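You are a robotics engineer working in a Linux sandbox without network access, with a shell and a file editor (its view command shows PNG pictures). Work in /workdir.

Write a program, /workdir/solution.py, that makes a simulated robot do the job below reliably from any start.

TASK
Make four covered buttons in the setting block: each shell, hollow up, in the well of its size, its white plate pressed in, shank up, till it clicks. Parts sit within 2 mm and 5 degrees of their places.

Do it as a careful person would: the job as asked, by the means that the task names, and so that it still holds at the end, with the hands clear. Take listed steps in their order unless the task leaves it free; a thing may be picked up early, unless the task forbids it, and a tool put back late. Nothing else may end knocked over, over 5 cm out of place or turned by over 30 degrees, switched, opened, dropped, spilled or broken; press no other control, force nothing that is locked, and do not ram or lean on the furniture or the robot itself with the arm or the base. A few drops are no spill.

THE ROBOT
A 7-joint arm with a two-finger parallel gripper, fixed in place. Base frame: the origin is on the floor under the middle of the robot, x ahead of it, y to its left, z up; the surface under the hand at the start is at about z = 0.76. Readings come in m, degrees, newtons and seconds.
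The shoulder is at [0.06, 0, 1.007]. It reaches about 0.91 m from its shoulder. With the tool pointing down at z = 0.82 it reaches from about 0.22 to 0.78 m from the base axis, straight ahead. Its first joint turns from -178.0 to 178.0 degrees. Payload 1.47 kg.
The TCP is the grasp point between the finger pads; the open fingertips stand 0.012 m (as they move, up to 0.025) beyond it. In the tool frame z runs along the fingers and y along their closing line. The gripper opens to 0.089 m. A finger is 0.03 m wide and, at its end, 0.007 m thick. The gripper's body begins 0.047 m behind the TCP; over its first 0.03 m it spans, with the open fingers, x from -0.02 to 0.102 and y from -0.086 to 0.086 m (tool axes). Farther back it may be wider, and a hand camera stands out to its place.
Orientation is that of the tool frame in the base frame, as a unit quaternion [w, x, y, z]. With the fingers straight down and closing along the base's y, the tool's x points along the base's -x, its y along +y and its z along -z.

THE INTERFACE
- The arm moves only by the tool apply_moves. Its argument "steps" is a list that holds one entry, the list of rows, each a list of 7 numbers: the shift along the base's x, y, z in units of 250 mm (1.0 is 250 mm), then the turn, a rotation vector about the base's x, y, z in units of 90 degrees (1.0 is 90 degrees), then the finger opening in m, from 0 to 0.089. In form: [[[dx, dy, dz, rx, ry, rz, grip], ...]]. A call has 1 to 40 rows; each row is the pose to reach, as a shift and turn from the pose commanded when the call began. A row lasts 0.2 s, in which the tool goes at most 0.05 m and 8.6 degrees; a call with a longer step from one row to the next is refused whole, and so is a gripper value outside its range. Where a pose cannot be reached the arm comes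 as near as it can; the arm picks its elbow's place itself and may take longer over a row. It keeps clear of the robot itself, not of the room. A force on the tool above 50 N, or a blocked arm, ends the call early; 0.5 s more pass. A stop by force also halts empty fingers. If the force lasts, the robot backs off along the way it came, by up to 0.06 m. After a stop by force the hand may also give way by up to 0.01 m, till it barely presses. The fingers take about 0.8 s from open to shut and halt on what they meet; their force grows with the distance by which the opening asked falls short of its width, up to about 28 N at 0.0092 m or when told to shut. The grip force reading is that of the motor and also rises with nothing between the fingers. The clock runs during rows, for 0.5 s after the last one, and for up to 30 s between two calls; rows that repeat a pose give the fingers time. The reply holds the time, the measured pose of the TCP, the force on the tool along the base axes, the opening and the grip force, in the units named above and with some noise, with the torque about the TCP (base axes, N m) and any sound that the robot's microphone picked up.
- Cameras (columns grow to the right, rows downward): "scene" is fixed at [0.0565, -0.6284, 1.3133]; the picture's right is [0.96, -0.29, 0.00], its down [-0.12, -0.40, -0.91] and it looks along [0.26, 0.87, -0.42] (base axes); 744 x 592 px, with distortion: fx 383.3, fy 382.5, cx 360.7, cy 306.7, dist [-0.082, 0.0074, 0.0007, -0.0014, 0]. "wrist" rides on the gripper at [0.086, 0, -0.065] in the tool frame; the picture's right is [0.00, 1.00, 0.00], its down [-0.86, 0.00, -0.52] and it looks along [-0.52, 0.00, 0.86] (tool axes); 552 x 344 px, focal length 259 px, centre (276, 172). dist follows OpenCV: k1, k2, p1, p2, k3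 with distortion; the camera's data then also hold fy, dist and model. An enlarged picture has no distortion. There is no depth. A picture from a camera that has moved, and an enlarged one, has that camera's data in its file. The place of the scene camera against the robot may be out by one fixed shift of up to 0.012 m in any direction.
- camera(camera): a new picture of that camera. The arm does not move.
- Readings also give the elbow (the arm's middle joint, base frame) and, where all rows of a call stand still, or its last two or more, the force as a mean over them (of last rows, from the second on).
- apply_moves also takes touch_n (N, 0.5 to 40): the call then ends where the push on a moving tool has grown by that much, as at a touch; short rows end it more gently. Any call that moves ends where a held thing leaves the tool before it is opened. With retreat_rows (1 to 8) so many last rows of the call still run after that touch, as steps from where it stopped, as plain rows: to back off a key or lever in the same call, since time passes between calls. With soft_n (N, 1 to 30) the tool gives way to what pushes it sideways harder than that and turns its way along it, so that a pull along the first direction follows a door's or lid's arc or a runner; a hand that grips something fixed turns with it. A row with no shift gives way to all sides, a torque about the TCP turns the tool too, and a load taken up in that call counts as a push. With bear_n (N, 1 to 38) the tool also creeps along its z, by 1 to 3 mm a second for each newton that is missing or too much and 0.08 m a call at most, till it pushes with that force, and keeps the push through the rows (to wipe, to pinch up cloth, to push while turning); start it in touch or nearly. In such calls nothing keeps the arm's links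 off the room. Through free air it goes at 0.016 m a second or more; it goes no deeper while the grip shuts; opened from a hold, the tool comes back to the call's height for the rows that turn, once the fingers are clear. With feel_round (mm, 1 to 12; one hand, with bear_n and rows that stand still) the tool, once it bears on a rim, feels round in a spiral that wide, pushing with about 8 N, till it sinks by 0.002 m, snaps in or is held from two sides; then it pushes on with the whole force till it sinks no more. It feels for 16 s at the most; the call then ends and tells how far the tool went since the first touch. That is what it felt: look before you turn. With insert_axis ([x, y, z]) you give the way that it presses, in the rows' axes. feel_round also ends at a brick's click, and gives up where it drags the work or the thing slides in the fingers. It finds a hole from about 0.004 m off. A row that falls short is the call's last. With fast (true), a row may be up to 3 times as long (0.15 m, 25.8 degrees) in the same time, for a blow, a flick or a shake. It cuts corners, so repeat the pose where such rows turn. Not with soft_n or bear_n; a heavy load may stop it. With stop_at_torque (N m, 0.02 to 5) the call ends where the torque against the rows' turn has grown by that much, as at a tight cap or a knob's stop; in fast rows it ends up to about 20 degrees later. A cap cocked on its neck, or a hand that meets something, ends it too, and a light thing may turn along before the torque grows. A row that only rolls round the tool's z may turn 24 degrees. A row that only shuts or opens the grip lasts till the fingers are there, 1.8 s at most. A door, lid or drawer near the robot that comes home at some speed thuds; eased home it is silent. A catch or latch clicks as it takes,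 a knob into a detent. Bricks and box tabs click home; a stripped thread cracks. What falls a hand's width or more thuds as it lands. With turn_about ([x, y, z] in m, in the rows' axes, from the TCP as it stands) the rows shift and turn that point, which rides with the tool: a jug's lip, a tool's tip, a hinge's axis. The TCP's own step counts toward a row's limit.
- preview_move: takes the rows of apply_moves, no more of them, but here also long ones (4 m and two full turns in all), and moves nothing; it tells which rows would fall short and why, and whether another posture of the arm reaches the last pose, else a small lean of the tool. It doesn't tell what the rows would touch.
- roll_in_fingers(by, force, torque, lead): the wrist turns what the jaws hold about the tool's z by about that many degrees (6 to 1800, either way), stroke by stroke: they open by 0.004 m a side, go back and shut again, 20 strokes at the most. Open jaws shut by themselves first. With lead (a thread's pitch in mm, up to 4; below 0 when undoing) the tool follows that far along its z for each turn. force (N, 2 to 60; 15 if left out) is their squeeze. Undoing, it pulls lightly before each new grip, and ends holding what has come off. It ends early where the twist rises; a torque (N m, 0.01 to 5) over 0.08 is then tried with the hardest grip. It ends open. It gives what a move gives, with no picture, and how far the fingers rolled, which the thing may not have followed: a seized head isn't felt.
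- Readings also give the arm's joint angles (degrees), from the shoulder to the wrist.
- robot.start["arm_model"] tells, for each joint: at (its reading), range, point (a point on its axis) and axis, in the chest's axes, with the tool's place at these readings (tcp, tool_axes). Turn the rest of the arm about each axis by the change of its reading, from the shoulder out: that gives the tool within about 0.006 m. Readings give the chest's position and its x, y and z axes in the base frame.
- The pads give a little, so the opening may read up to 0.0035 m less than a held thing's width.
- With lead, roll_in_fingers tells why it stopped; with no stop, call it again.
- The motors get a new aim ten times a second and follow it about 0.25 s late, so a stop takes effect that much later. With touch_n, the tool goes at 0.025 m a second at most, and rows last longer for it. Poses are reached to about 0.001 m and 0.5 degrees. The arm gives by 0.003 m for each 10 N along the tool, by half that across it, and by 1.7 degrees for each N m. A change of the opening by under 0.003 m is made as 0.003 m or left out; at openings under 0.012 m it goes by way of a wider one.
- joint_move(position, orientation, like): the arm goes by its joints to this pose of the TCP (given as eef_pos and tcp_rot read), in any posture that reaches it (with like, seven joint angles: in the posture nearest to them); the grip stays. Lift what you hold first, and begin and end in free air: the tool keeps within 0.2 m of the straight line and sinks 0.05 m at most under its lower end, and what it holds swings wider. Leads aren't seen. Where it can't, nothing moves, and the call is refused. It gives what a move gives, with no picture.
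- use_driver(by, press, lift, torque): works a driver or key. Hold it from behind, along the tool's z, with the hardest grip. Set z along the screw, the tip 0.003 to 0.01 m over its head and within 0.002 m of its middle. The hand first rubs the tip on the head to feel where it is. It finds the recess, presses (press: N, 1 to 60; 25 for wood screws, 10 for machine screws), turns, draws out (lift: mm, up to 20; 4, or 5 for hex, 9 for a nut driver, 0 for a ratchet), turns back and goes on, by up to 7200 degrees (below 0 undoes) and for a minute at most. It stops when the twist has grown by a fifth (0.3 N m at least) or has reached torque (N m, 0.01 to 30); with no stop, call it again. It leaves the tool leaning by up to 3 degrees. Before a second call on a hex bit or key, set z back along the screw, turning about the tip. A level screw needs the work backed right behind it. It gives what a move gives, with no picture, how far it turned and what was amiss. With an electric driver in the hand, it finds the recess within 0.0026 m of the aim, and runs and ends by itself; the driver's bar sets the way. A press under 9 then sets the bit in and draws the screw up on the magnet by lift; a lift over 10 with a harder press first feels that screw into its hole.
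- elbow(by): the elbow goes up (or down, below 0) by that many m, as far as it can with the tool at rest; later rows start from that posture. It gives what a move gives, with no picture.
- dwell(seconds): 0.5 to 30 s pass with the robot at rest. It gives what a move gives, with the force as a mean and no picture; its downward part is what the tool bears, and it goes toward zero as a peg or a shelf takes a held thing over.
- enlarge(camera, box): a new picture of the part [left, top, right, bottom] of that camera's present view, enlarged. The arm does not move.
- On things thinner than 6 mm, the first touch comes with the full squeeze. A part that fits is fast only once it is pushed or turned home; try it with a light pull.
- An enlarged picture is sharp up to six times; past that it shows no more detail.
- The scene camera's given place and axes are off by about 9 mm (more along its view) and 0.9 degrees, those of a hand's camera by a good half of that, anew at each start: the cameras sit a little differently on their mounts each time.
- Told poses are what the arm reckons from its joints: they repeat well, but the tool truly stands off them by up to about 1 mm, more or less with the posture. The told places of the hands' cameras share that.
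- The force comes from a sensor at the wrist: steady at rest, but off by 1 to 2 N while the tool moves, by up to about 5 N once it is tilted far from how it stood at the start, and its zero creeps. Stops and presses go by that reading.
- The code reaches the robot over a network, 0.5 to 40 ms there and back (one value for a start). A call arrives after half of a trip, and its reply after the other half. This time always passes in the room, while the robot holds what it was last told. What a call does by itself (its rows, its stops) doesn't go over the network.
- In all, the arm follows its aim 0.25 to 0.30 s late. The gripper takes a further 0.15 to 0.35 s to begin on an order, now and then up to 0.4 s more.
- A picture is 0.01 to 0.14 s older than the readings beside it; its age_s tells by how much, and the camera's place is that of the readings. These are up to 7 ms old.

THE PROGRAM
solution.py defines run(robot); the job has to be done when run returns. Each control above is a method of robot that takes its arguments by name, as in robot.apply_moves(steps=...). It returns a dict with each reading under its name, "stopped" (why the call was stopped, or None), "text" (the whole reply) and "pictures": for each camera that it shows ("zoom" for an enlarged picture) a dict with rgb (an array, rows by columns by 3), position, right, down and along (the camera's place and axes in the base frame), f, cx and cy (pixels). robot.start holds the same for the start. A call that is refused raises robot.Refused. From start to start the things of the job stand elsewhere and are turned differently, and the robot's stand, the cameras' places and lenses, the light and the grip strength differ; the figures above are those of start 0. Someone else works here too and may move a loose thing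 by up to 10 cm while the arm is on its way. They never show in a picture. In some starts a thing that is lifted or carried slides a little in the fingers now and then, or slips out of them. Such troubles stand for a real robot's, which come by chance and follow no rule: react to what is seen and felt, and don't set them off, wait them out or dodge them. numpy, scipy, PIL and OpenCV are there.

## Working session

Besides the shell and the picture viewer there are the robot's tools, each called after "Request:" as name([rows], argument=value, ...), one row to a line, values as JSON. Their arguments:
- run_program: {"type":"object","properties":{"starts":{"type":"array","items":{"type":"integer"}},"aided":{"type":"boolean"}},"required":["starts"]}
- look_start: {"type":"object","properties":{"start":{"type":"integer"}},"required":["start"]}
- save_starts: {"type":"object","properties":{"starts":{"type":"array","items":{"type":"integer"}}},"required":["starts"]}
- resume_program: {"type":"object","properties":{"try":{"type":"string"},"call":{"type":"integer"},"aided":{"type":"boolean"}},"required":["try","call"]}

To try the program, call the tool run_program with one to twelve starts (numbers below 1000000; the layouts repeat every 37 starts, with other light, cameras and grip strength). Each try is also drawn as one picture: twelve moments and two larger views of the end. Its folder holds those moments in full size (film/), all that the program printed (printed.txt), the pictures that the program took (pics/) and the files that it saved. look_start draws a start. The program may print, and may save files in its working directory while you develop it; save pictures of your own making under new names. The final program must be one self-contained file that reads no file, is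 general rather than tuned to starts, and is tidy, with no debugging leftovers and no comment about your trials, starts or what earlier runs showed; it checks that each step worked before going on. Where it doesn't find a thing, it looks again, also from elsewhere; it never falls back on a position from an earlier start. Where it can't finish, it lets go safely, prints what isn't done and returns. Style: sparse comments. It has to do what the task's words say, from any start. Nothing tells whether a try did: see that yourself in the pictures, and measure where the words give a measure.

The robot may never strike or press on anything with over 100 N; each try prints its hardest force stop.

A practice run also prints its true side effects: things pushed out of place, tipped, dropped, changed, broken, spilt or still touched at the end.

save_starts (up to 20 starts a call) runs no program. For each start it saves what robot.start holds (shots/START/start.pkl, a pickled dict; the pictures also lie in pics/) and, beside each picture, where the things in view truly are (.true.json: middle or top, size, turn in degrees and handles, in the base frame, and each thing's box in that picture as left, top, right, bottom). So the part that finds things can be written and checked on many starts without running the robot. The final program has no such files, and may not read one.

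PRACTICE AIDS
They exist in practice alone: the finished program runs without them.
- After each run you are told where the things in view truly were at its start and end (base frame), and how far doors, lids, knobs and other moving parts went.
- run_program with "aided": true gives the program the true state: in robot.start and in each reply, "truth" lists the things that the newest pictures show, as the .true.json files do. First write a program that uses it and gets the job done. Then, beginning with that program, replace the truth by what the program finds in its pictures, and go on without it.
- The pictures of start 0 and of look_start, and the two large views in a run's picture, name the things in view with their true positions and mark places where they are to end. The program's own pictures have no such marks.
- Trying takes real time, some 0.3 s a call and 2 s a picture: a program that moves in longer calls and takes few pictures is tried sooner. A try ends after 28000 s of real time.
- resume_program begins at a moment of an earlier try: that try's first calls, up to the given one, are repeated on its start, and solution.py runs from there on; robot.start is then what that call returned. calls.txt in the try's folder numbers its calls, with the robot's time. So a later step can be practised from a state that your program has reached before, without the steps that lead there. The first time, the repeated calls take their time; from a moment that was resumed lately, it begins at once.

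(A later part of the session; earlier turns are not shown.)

View /workdir/m1.png

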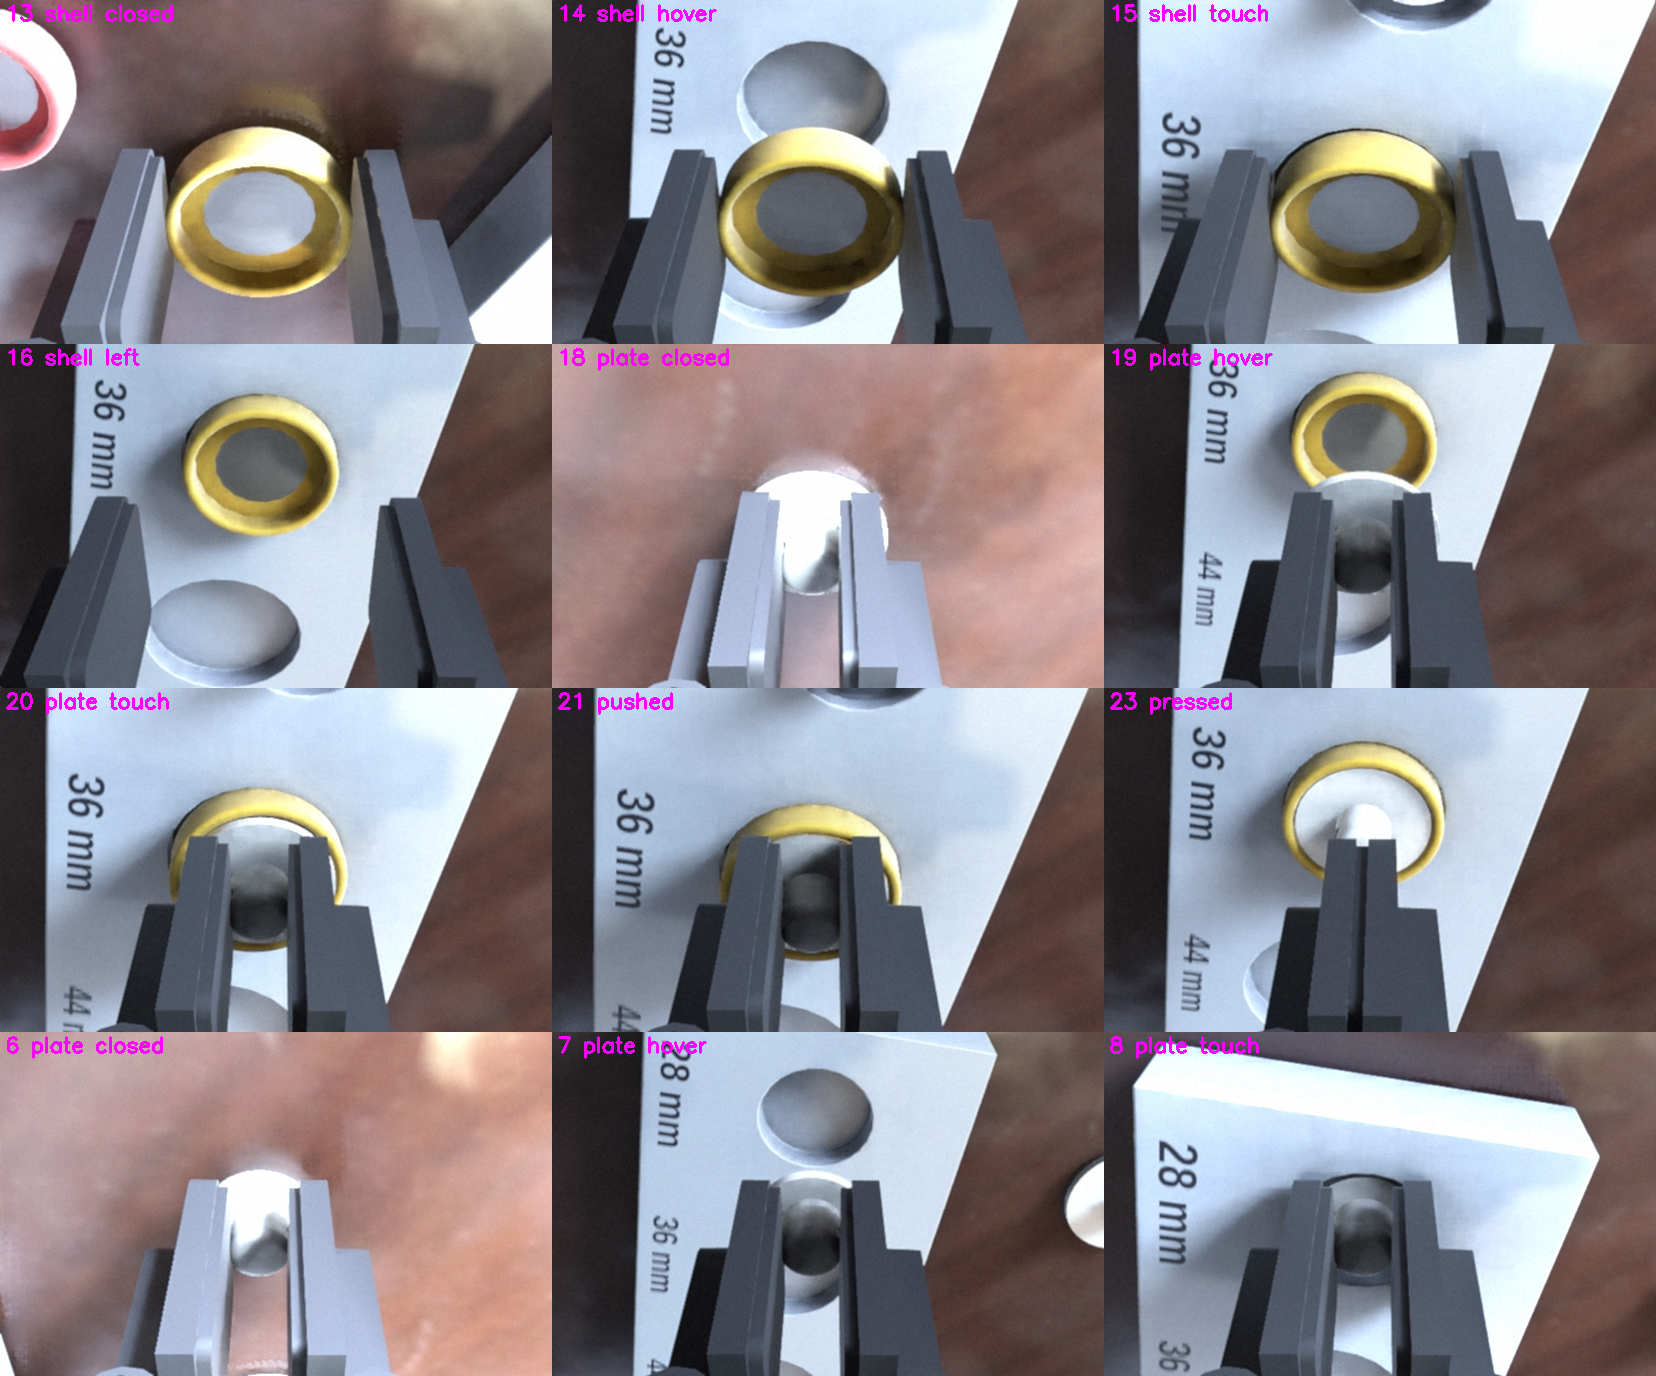

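View /workdir/m2.png

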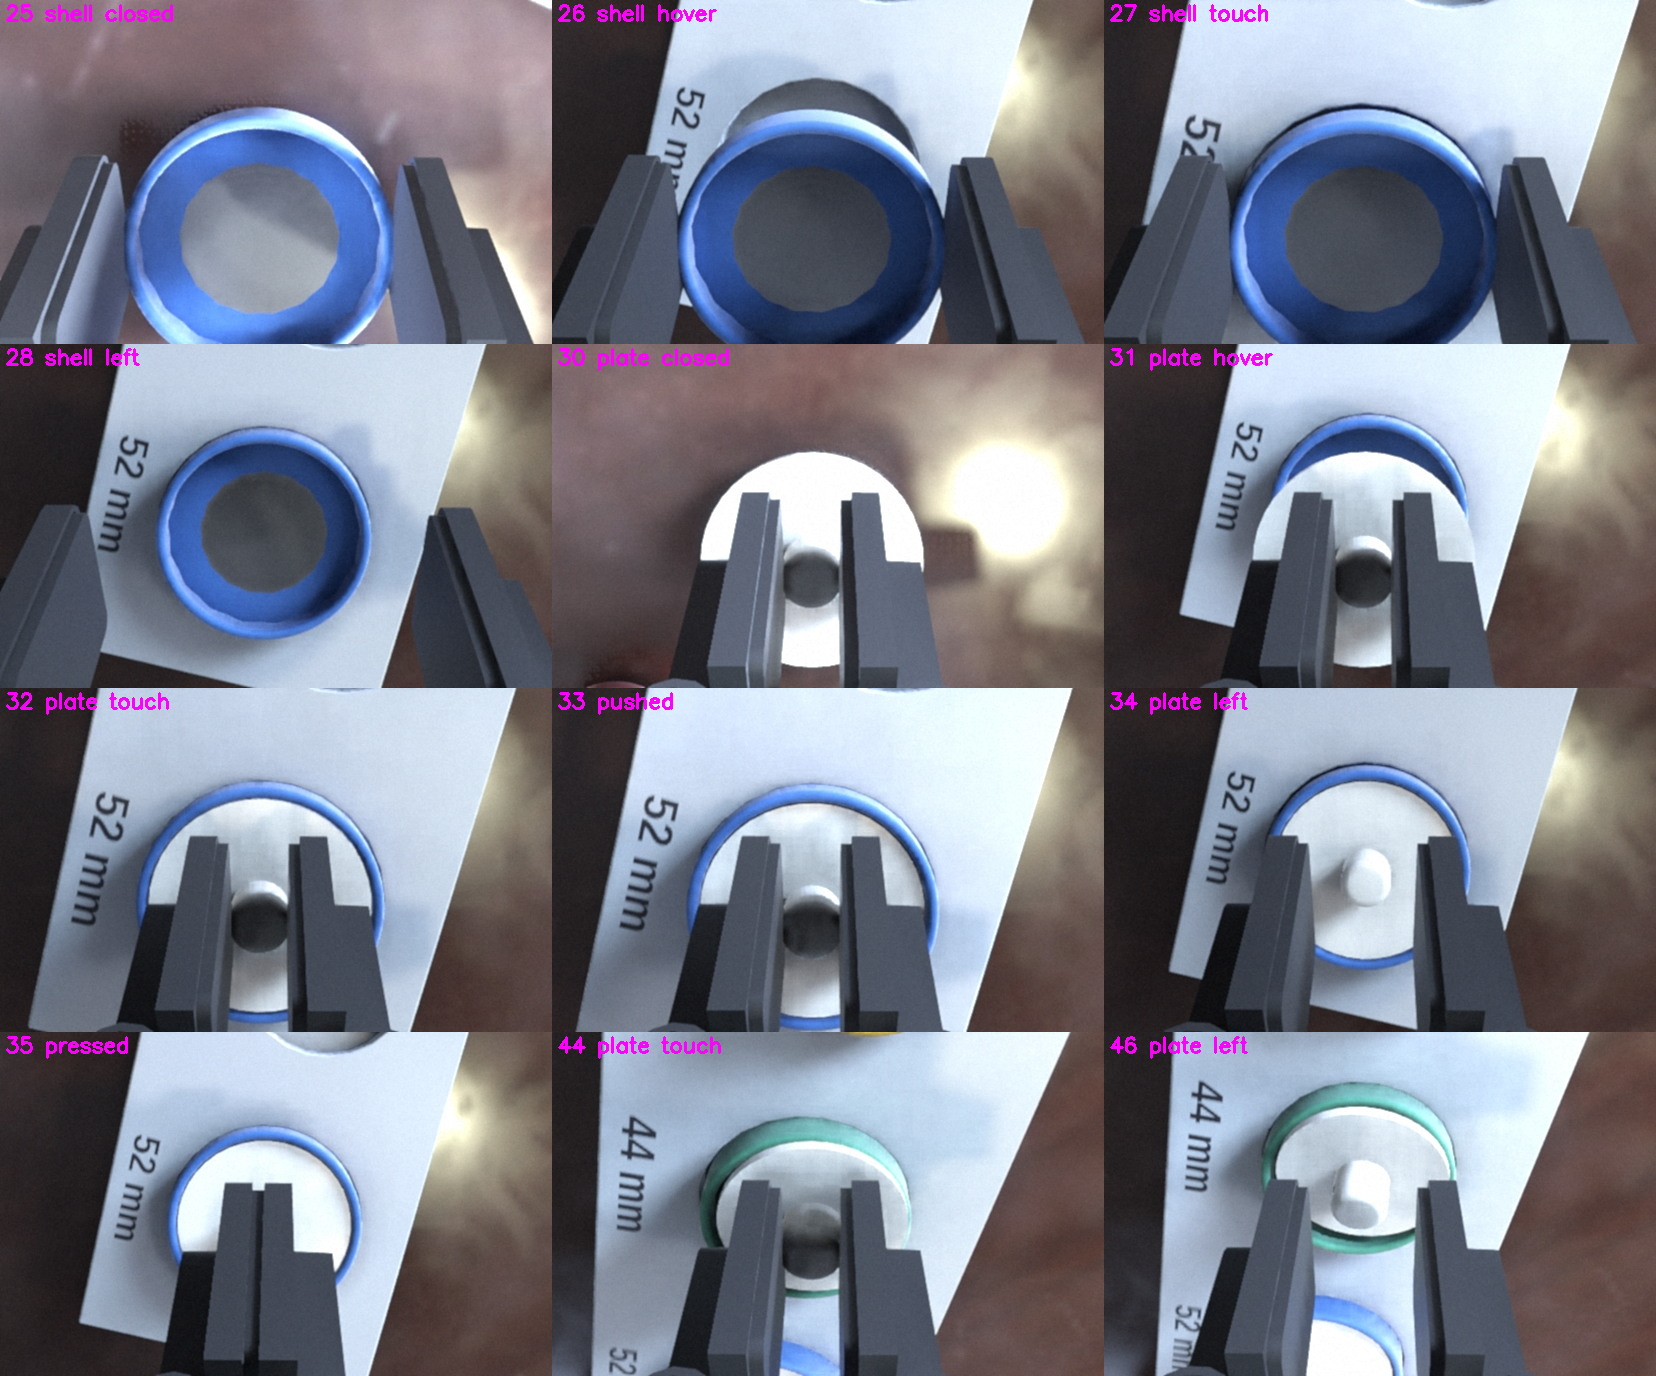

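```bash
cd /workdir; cat > geo.py <<'E'
"""Makes four covered buttons: each shell goes into its well, then its plate is pressed in till it clicks."""
from dataclasses import dataclass

import cv2
import numpy as np
from numpy.linalg import inv, norm
from scipy.ndimage import gaussian_filter1d, maximum_filter
from scipy.spatial.transform import Rotation

MM = 0.001
DEG = np.pi / 180
UP = np.array([0.0, 0.0, 1.0])
TABLE = 0.76

SHOULDER = np.array([0.06, 0.0, 1.007])
UPPER_ARM, FOREARM, WRIST_OFFSET, HAND = 0.2977, 0.3512, 0.076, 0.247
OPEN = 0.089
FINGER_HALF_WIDTH, FINGER_THICKNESS = 15 * MM, 7 * MM

# The block's frame is in the middle of its top, a part's frame in the middle of its underside.
BLOCK_HALF = np.array([127.0, 42.0]) * MM
BLOCK_HEIGHT, WELL_DEPTH = 20 * MM, 7 * MM
WELLS = np.array([[-101, 2, 0], [-47, 2, 0], [15, 2, 0], [85, 2, 0]]) * MM
RADII = np.array([14, 18, 22, 26]) * MM
SHELL_HEIGHT, SHELL_FLOOR = 13 * MM, 7.5 * MM
PLATE_HEIGHT, PLATE_TOP, SHANK_RADIUS = 13.5 * MM, 3.5 * MM, 6 * MM


# ---------------------------------------------------------------- geometry

def rigid(axes=np.eye(3), origin=(0, 0, 0)):
    pose = np.eye(4)
    pose[:3, :3], pose[:3, 3] = axes, origin
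    return pose


def turn(vector):
    return Rotation.from_rotvec(vector).as_matrix()


def nudge(step):
    return rigid(turn(step[3:]), step[:3])


def shifted(pose, shift):
    return rigid(pose[:3, :3], pose[:3, 3] + shift)


def transform(pose, points):
    return points @ pose[:3, :3].T + pose[:3, 3]


def unit(vectors):
    return vectors / np.maximum(norm(vectors, axis=-1, keepdims=True), 1e-12)


def angle(a, b):
    return np.arctan2(norm(np.cross(a, b)), a @ b)


def heading(yaw):
    return np.array([np.cos(yaw), np.sin(yaw), 0.0])


def azimuth(point):
    return np.arctan2(point[1] - SHOULDER[1], point[0] - SHOULDER[0])


def upright(origin, axis=UP, yaw=0.0):
    """The frame at origin whose z is axis and whose x heads along yaw."""
    side = unit(np.cross(axis, heading(yaw)))
    return rigid(np.column_stack([np.cross(side, axis), side, axis]), origin)


def tool_axes(yaw, lean):
    """Fingers down and leaning forward along yaw, with the camera on the forward side."""
    return turn(yaw * UP) @ turn([0, -lean, 0]) @ np.diag([1.0, -1.0, -1.0])


def finger_reach(width):
    """How far the fingertips stand beyond the TCP at this opening."""
    return np.interp(width / MM, [0, 10, 20, 30, 40, 50, 60, 70, 89],
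                     [24.1, 24.8, 25.0, 24.8, 23.9, 22.6, 20.8, 18.4, 12.1]) * MM


def wrist_centre(tool):
    back = tool[:3, 3] - HAND * tool[:3, 2] - SHOULDER
    return back - WRIST_OFFSET * unit(back - (back @ tool[:3, 2]) * tool[:3, 2])


def reachable(tool, margin=0.014):
    return 0.17 < norm(wrist_centre(tool)) < UPPER_ARM + FOREARM - margin


def posture(tool):
    """Joint angles near those that reach the pose with the elbow straight above the arm."""
    wrist = wrist_centre(tool)
    span, swing = norm(wrist), np.arctan2(wrist[1], wrist[0])
    bend = np.arccos(np.clip((span ** 2 - UPPER_ARM ** 2 - FOREARM ** 2) / (2 * UPPER_ARM * FOREARM), -1, 1))
    rise = angle(wrist, UP) - np.arctan2(FOREARM * np.sin(bend), UPPER_ARM + FOREARM * np.cos(bend))
    shoulder, elbow = rise - 10.2 * DEG, bend + 22.9 * DEG
    axes = turn([0, -shoulder - elbow, 0]) @ turn(-swing * UP) @ tool[:3, :3]
    twist = np.arctan2(axes[1, 2], axes[0, 2])
    spin = np.arctan2(-axes[2, 1], -axes[2, 0])
    pitch = angle(axes[:, 2], UP)
    if abs(twist) > np.pi / 2:
        twist, pitch, spin = twist - np.copysign(np.pi, twist), -pitch, spin - np.copysign(np.pi, spin)
    return np.array([swing, shoulder, 0, elbow, twist, pitch, -spin])


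CAMERA = rigid(np.column_stack([[0, 1, 0], unit(np.array([-0.8557, 0, -0.5175])),
                                unit(np.array([-0.5175, 0, 0.8557]))]), [0.0863, 0, -0.0648])


def view_pose(point, distance, swing=0.0, lean=25 * DEG):
    """A comfortable tool pose whose camera looks at the point, leaning about as asked; or None."""
    for trial in sorted(np.arange(0, 46, 2.5) * DEG, key=lambda other: abs(other - lean)):
        axes = tool_axes(azimuth(point) + swing, trial)
        tool = rigid(axes, point - axes @ transform(CAMERA, distance * UP))
        if reachable(tool, 0.025) and posture(tool)[5] > 20 * DEG:
            return tool
    return None


E
cat > t1.py <<'E'
from geo import *
np.set_printoptions(precision=1,suppress=True,linewidth=170)
# FK check of posture
import pickle
m=pickle.load(open('shots/0/start.pkl','rb'))['arm_model']
def fk(q):
    T=rigid(np.array(m['tool_axes']).T,m['tcp'])
    for i in range(6,-1,-1):
        R=turn(unit(np.array(m['axis'][i]))*(q[i]-m['at'][i]*DEG));p=np.array(m['point'][i])
        T=rigid(R,p-R@p)@T
    return shifted(T,[0,0,1.007])
for p,dy,l in [((.5,.3,.85),0,0),((.5,.3,.85),60,0),((.5,.3,.85),-100,0),((.5,.3,.85),60,20),((.8,.2,.8),0,25),((.35,.25,.8),0,28),((.5,.3,.85),-140,20)]:
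    T=rigid(tool_axes(azimuth(p)+dy*DEG,l*DEG),p);q=posture(T);F=fk(q)
    print(q/DEG,(F[:3,3]-p)/MM,Rotation.from_matrix(F[:3,:3]@T[:3,:3].T).as_rotvec(degrees=True),reachable(T))
E
python3 t1.py
```

```text
[  34.3   19.7    0.   111.6    0.    48.7 -180. ] [-0.1  0.1  0.5] [  -0.    0. -180.] True
[ 34.3  19.7   0.  111.6   0.   48.7 120. ] [-0.1  0.1  0.5] [  -0.    0. -180.] True
[ 34.3  19.7   0.  111.6   0.   48.7 -80. ] [-0.2 -0.   0.5] [  -0.    0. -180.] True
[ 25.7  16.3   0.  121.4  30.5  38.8  88. ] [  8.2 -29.9 -10.6] [  -4.6   61.4 -169.1] True
[ 15.1  55.2   0.   70.8   0.   29.  180. ] [-0.1  0.1  0.6] [  73.4   19.9 -163.1] True
[ 40.8  -0.4   0.  168.    0.  -15.6 180. ] [-0.1 -0.   0.3] [-64.  -55.2 158.9] True
[ 40.2  31.7   0.   92.  -11.5  73.4 -29.1] [-8.   8.6 -1.7] [ -16.7  -59.3 -169.1] True
```

```bash
cd /workdir; python3 - <<'E'
s=open('geo.py').read()
s=s.replace("spin = np.arctan2(-axes[2, 1], -axes[2, 0])","spin = np.arctan2(-axes[2, 1], axes[2, 0])").replace("twist, pitch, -spin])","twist, pitch, spin])")
open('geo.py','w').write(s)
E
python3 t1.py; sed -i 's/spin = np.arctan2(-axes\[2, 1\], axes\[2, 0\])/spin = np.arctan2(axes[2, 1], axes[2, 0])/' geo.py; python3 t1.py
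```

```text
[ 34.3  19.7   0.  111.6   0.   48.7   0. ] [-0.2  0.   0.5] [0. 0. 0.] True
[ 34.3  19.7   0.  111.6   0.   48.7 -60. ] [-0.2 -0.   0.5] [0. 0. 0.] True
[ 34.3  19.7   0.  111.6   0.   48.7 100. ] [-0.1  0.1  0.5] [0. 0. 0.] True
[ 25.7  16.3   0.  121.4  30.5  38.8 -92. ] [  8.1 -30.  -10.6] [0. 0. 0.] True
[15.1 55.2  0.  70.8  0.  29.  -0. ] [-0.2  0.1  0.6] [0. 0. 0.] True
[ 40.8  -0.4   0.  168.    0.  -15.6   0. ] [-0.2 -0.   0.3] [-0.  0.  0.] True
[ 40.2  31.7   0.   92.  -11.5  73.4 150.9] [-7.9  8.7 -1.7] [0. 0. 0.] True
[ 34.3  19.7   0.  111.6   0.   48.7  -0. ] [-0.2  0.   0.5] [0. 0. 0.] True
[ 34.3  19.7   0.  111.6   0.   48.7  60. ] [-0.2  0.1  0.5] [  -0.    0. -120.] True
[  34.3   19.7    0.   111.6    0.    48.7 -100. ] [-0.1 -0.   0.5] [  -0.    0. -160.] True
[ 25.7  16.3   0.  121.4  30.5  38.8  92. ] [  8.2 -29.9 -10.6] [  4.5 -60.  165.4] True
[15.1 55.2  0.  70.8  0.  29.   0. ] [-0.2  0.1  0.6] [0. 0. 0.] True
[ 40.8  -0.4   0.  168.    0.  -15.6   0. ] [-0.2 -0.   0.3] [-0.  0.  0.] True
[  40.2   31.7    0.    92.   -11.5   73.4 -150.9] [-7.9  8.7 -1.7] [ -5.4 -19.2 -54.7] True
```

```bash
cd /workdir; sed -i 's/spin = np.arctan2(axes\[2, 1\], axes\[2, 0\])/spin = np.arctan2(-axes[2, 1], axes[2, 0])/' geo.py
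cat > cam.py <<'E'
# ---------------------------------------------------------------- pictures

class View:
    """A picture with its camera, corrected by the mount's error, and the hand that it shows."""

    def __init__(self, picture, mount=np.eye(4), width=None):
        axes = np.column_stack([picture['right'], picture['down'], picture['along']])
        self.told = rigid(Rotation.from_matrix(axes).as_matrix(), picture['position'])
        self.camera = self.told @ mount
        self.tool = self.told @ inv(CAMERA)
        self.rgb = np.asarray(picture['rgb'], np.float32)
        self.size = np.array(self.rgb.shape[1::-1])
        self.focal = np.array([picture['f'], picture.get('fy', picture['f'])])
        self.centre = np.array([picture['cx'], picture['cy']])
        self.radial = np.asarray(picture.get('dist', [0, 0]))[:2]
        self.width = width

    def project(self, points, camera=None):
        local = transform(inv(self.camera if camera is None else camera), points)
        flat = local[..., :2] / np.maximum(local[..., 2:], 1e-3)
        if self.radial.any():
            square = np.minimum((flat ** 2).sum(-1, keepdims=True), 4)
            flat = flat * (1 + self.radial[0] * square + self.radial[1] * square ** 2)
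        return self.centre + self.focal * flat

    def inside(self, pixels, border=3):
        return ((pixels > border) & (pixels < self.size - border)).all(-1)

    def sample(self, pixels):
        return cv2.remap(self.rgb, (pixels - 0.5).astype(np.float32), None, cv2.INTER_LINEAR,
                         borderMode=cv2.BORDER_REPLICATE)

    def behind_fingers(self, points):
        hidden = np.zeros(len(points), bool)
        if self.width is None:
            return hidden
        to_tool = inv(self.tool)
        eye = transform(to_tool, self.camera[:3, 3])
        rays = transform(to_tool, points) - eye + 1e-9
        inner, tip = self.width / 2 - 0.4 * MM, finger_reach(self.width) + 0.5 * MM
        half = FINGER_HALF_WIDTH + 0.7 * MM
        for side in (-1, 1):
            for thick, end in ((9 * MM, tip), (18 * MM, tip - 16 * MM), (40 * MM, tip - 45 * MM)):
                box = np.array([[-half, side * inner, -0.06], [half, side * (inner + thick), end]])
                cuts = (box[:, None] - eye) / rays
                enter, leave = cuts.min(0).max(1), cuts.max(0).min(1)
                hidden |= (enter < leave) & (enter < 1) & (leave > 0)
        return hidden


E
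cat > arm.py <<'E'
# ---------------------------------------------------------------- the arm

class Arm:
    """Moves and pictures in one frame: that of the hand camera's told poses."""

    def __init__(self, robot):
        self.robot = robot
        self.reply = robot.start
        self.grip = OPEN
        self.mount = np.eye(4)
        self.biases = []
        self.heard = []
        self._take(robot.start['pictures']['wrist'])

    @property
    def pose(self):
        axes = Rotation.from_quat(np.roll(self.reply['tcp_rot'], -1)).as_matrix()
        return rigid(axes, self.reply['eef_pos'] + self.bias)

    @property
    def bias(self):
        return np.median(self.biases[-9:], axis=0)

    @property
    def width(self):
        return self.reply['width']

    @property
    def force(self):
        return np.array(self.reply.get('mean force', self.reply['force']))

    def _note(self, reply):
        self.reply = reply
        if reply.get('heard'):
            self.heard.append(str(reply['heard']))
        return reply['stopped']

    def _take(self, picture):
        view = View(picture, self.mount, self.width)
        self.biases.append(view.tool[:3, 3] - self.reply['eef_pos'])
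        return view

    def picture(self):
        return self._take(self.robot.camera(camera='wrist')['pictures']['wrist'])

    def close_up(self, point, radius):
        """An enlarged picture of the ball of this radius round the point."""
        whole = View(self.robot.start['pictures']['wrist'])
        local = transform(inv(self.pose @ CAMERA @ self.mount), point)
        middle = whole.centre + whole.focal * local[:2] / local[2]
        half = whole.size / 2 * np.clip(2 * whole.focal[1] * radius / local[2] / whole.size[1], 1 / 6, 1)
        middle = np.clip(middle, half, whole.size - half)
        box = [int(round(edge)) for edge in (*(middle - half), *(middle + half))]
        return self._take(self.robot.enlarge(camera='wrist', box=box)['pictures']['zoom'])

    def step(self, shift=(0, 0, 0), spin=(0, 0, 0), pace=0.03, hold=1, **options):
        """Shifts and turns the tool by about pace a row. Returns why it stopped early, if it did."""
        count = int(np.clip(np.ceil(max(norm(shift) / pace, norm(spin) / (5 * DEG))), 1, 40 - hold))
        parts = np.minimum(np.arange(1, count + hold + 1) / count, 1)
        if not options:
            parts = parts - 0.4 * np.sin(2 * np.pi * parts) / (2 * np.pi)
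        row = np.concatenate([np.divide(shift, 0.25), np.divide(spin, 90 * DEG)])
        rows = [[*(part * row).tolist(), float(self.grip)] for part in parts]
        return self._note(self.robot.apply_moves(steps=[rows], **options))

    def move(self, target, **options):
        pose = self.pose
        spin = Rotation.from_matrix(target[:3, :3] @ pose[:3, :3].T).as_rotvec()
        return self.step(target[:3, 3] - pose[:3, 3], spin, **options)

    def at(self, target, within=2 * MM):
        error = inv(target) @ self.pose
        return norm(error[:3, 3]) < within and Rotation.from_matrix(error[:3, :3]).magnitude() < 2 * DEG

    def set_grip(self, width):
        self.grip = float(np.clip(width, 0, OPEN))
        self.step(hold=0)

    def rise(self, height):
        if self.pose[2, 3] < height - 5 * MM:
            self.step((height - self.pose[2, 3]) * UP, hold=0)

    def swing(self, target):
        """Goes through free air to the pose, in the plain elbow-up posture. Returns whether it got there."""
        self.rise(TABLE + 0.11)
        above = shifted(target, max(TABLE + 0.11 - target[2, 3], 0) * UP)
        while not reachable(above, 0.008) and norm(wrist_centre(above)) > 0.5:
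            above = shifted(above, -5 * MM * heading(azimuth(above[:3, 3])))
        try:
            self._note(self.robot.joint_move(
                position=(above[:3, 3] - self.bias).tolist(),
                orientation=np.roll(Rotation.from_matrix(above[:3, :3]).as_quat(), 1).tolist(),
                like=(posture(above) / DEG).tolist()))
        except self.robot.Refused:
            return False
        if not self.at(target):
            self.move(target)
        return self.at(target, 5 * MM)


E
cat > ex.py <<'E'
def run(robot):
    import pickle
    a = Arm(robot); out = []
    T = {t['name']: t for t in robot.start['truth']}
    B = np.array(T['setting block']['centre']) + [0, 0, .01]
    def shot(tag):
        r = robot.camera(camera='wrist')
        out.append(dict(tag=tag, pic=r['pictures']['wrist'], truth=r['truth'], width=a.width))
    for sw in (-50, -25, 0, 25, 50):
        p = SHOULDER * [1, 1, 0] + TABLE * UP + 0.6 * heading(azimuth(B) + sw * DEG)
        t = view_pose(p, 0.37, 0, 30 * DEG)
        print(sw, a.swing(t), a.reply['joint angles'], (a.pose[:3, 3] - t[:3, 3]) / MM); shot('scan')
    for sw, ln, d in ((0, 30, .23), (0, 0, .2), (70, 0, .21), (140, 0, .21), (-70, 0, .21), (-140, 0, .21)):
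        p = B.copy()
        for k in range(12):
            t = view_pose(p, d, sw * DEG, ln * DEG)
            if t is not None: break
            p = p - 0.01 * heading(azimuth(B))
        else: continue
        print(sw, k, a.swing(t), a.reply['joint angles'], (a.pose[:3, 3] - t[:3, 3]) / MM); shot('block')
    pickle.dump(out, open('data.pkl', 'wb'))
E
cat geo.py cam.py arm.py ex.py > solution.py
```

```text
(no output)
```

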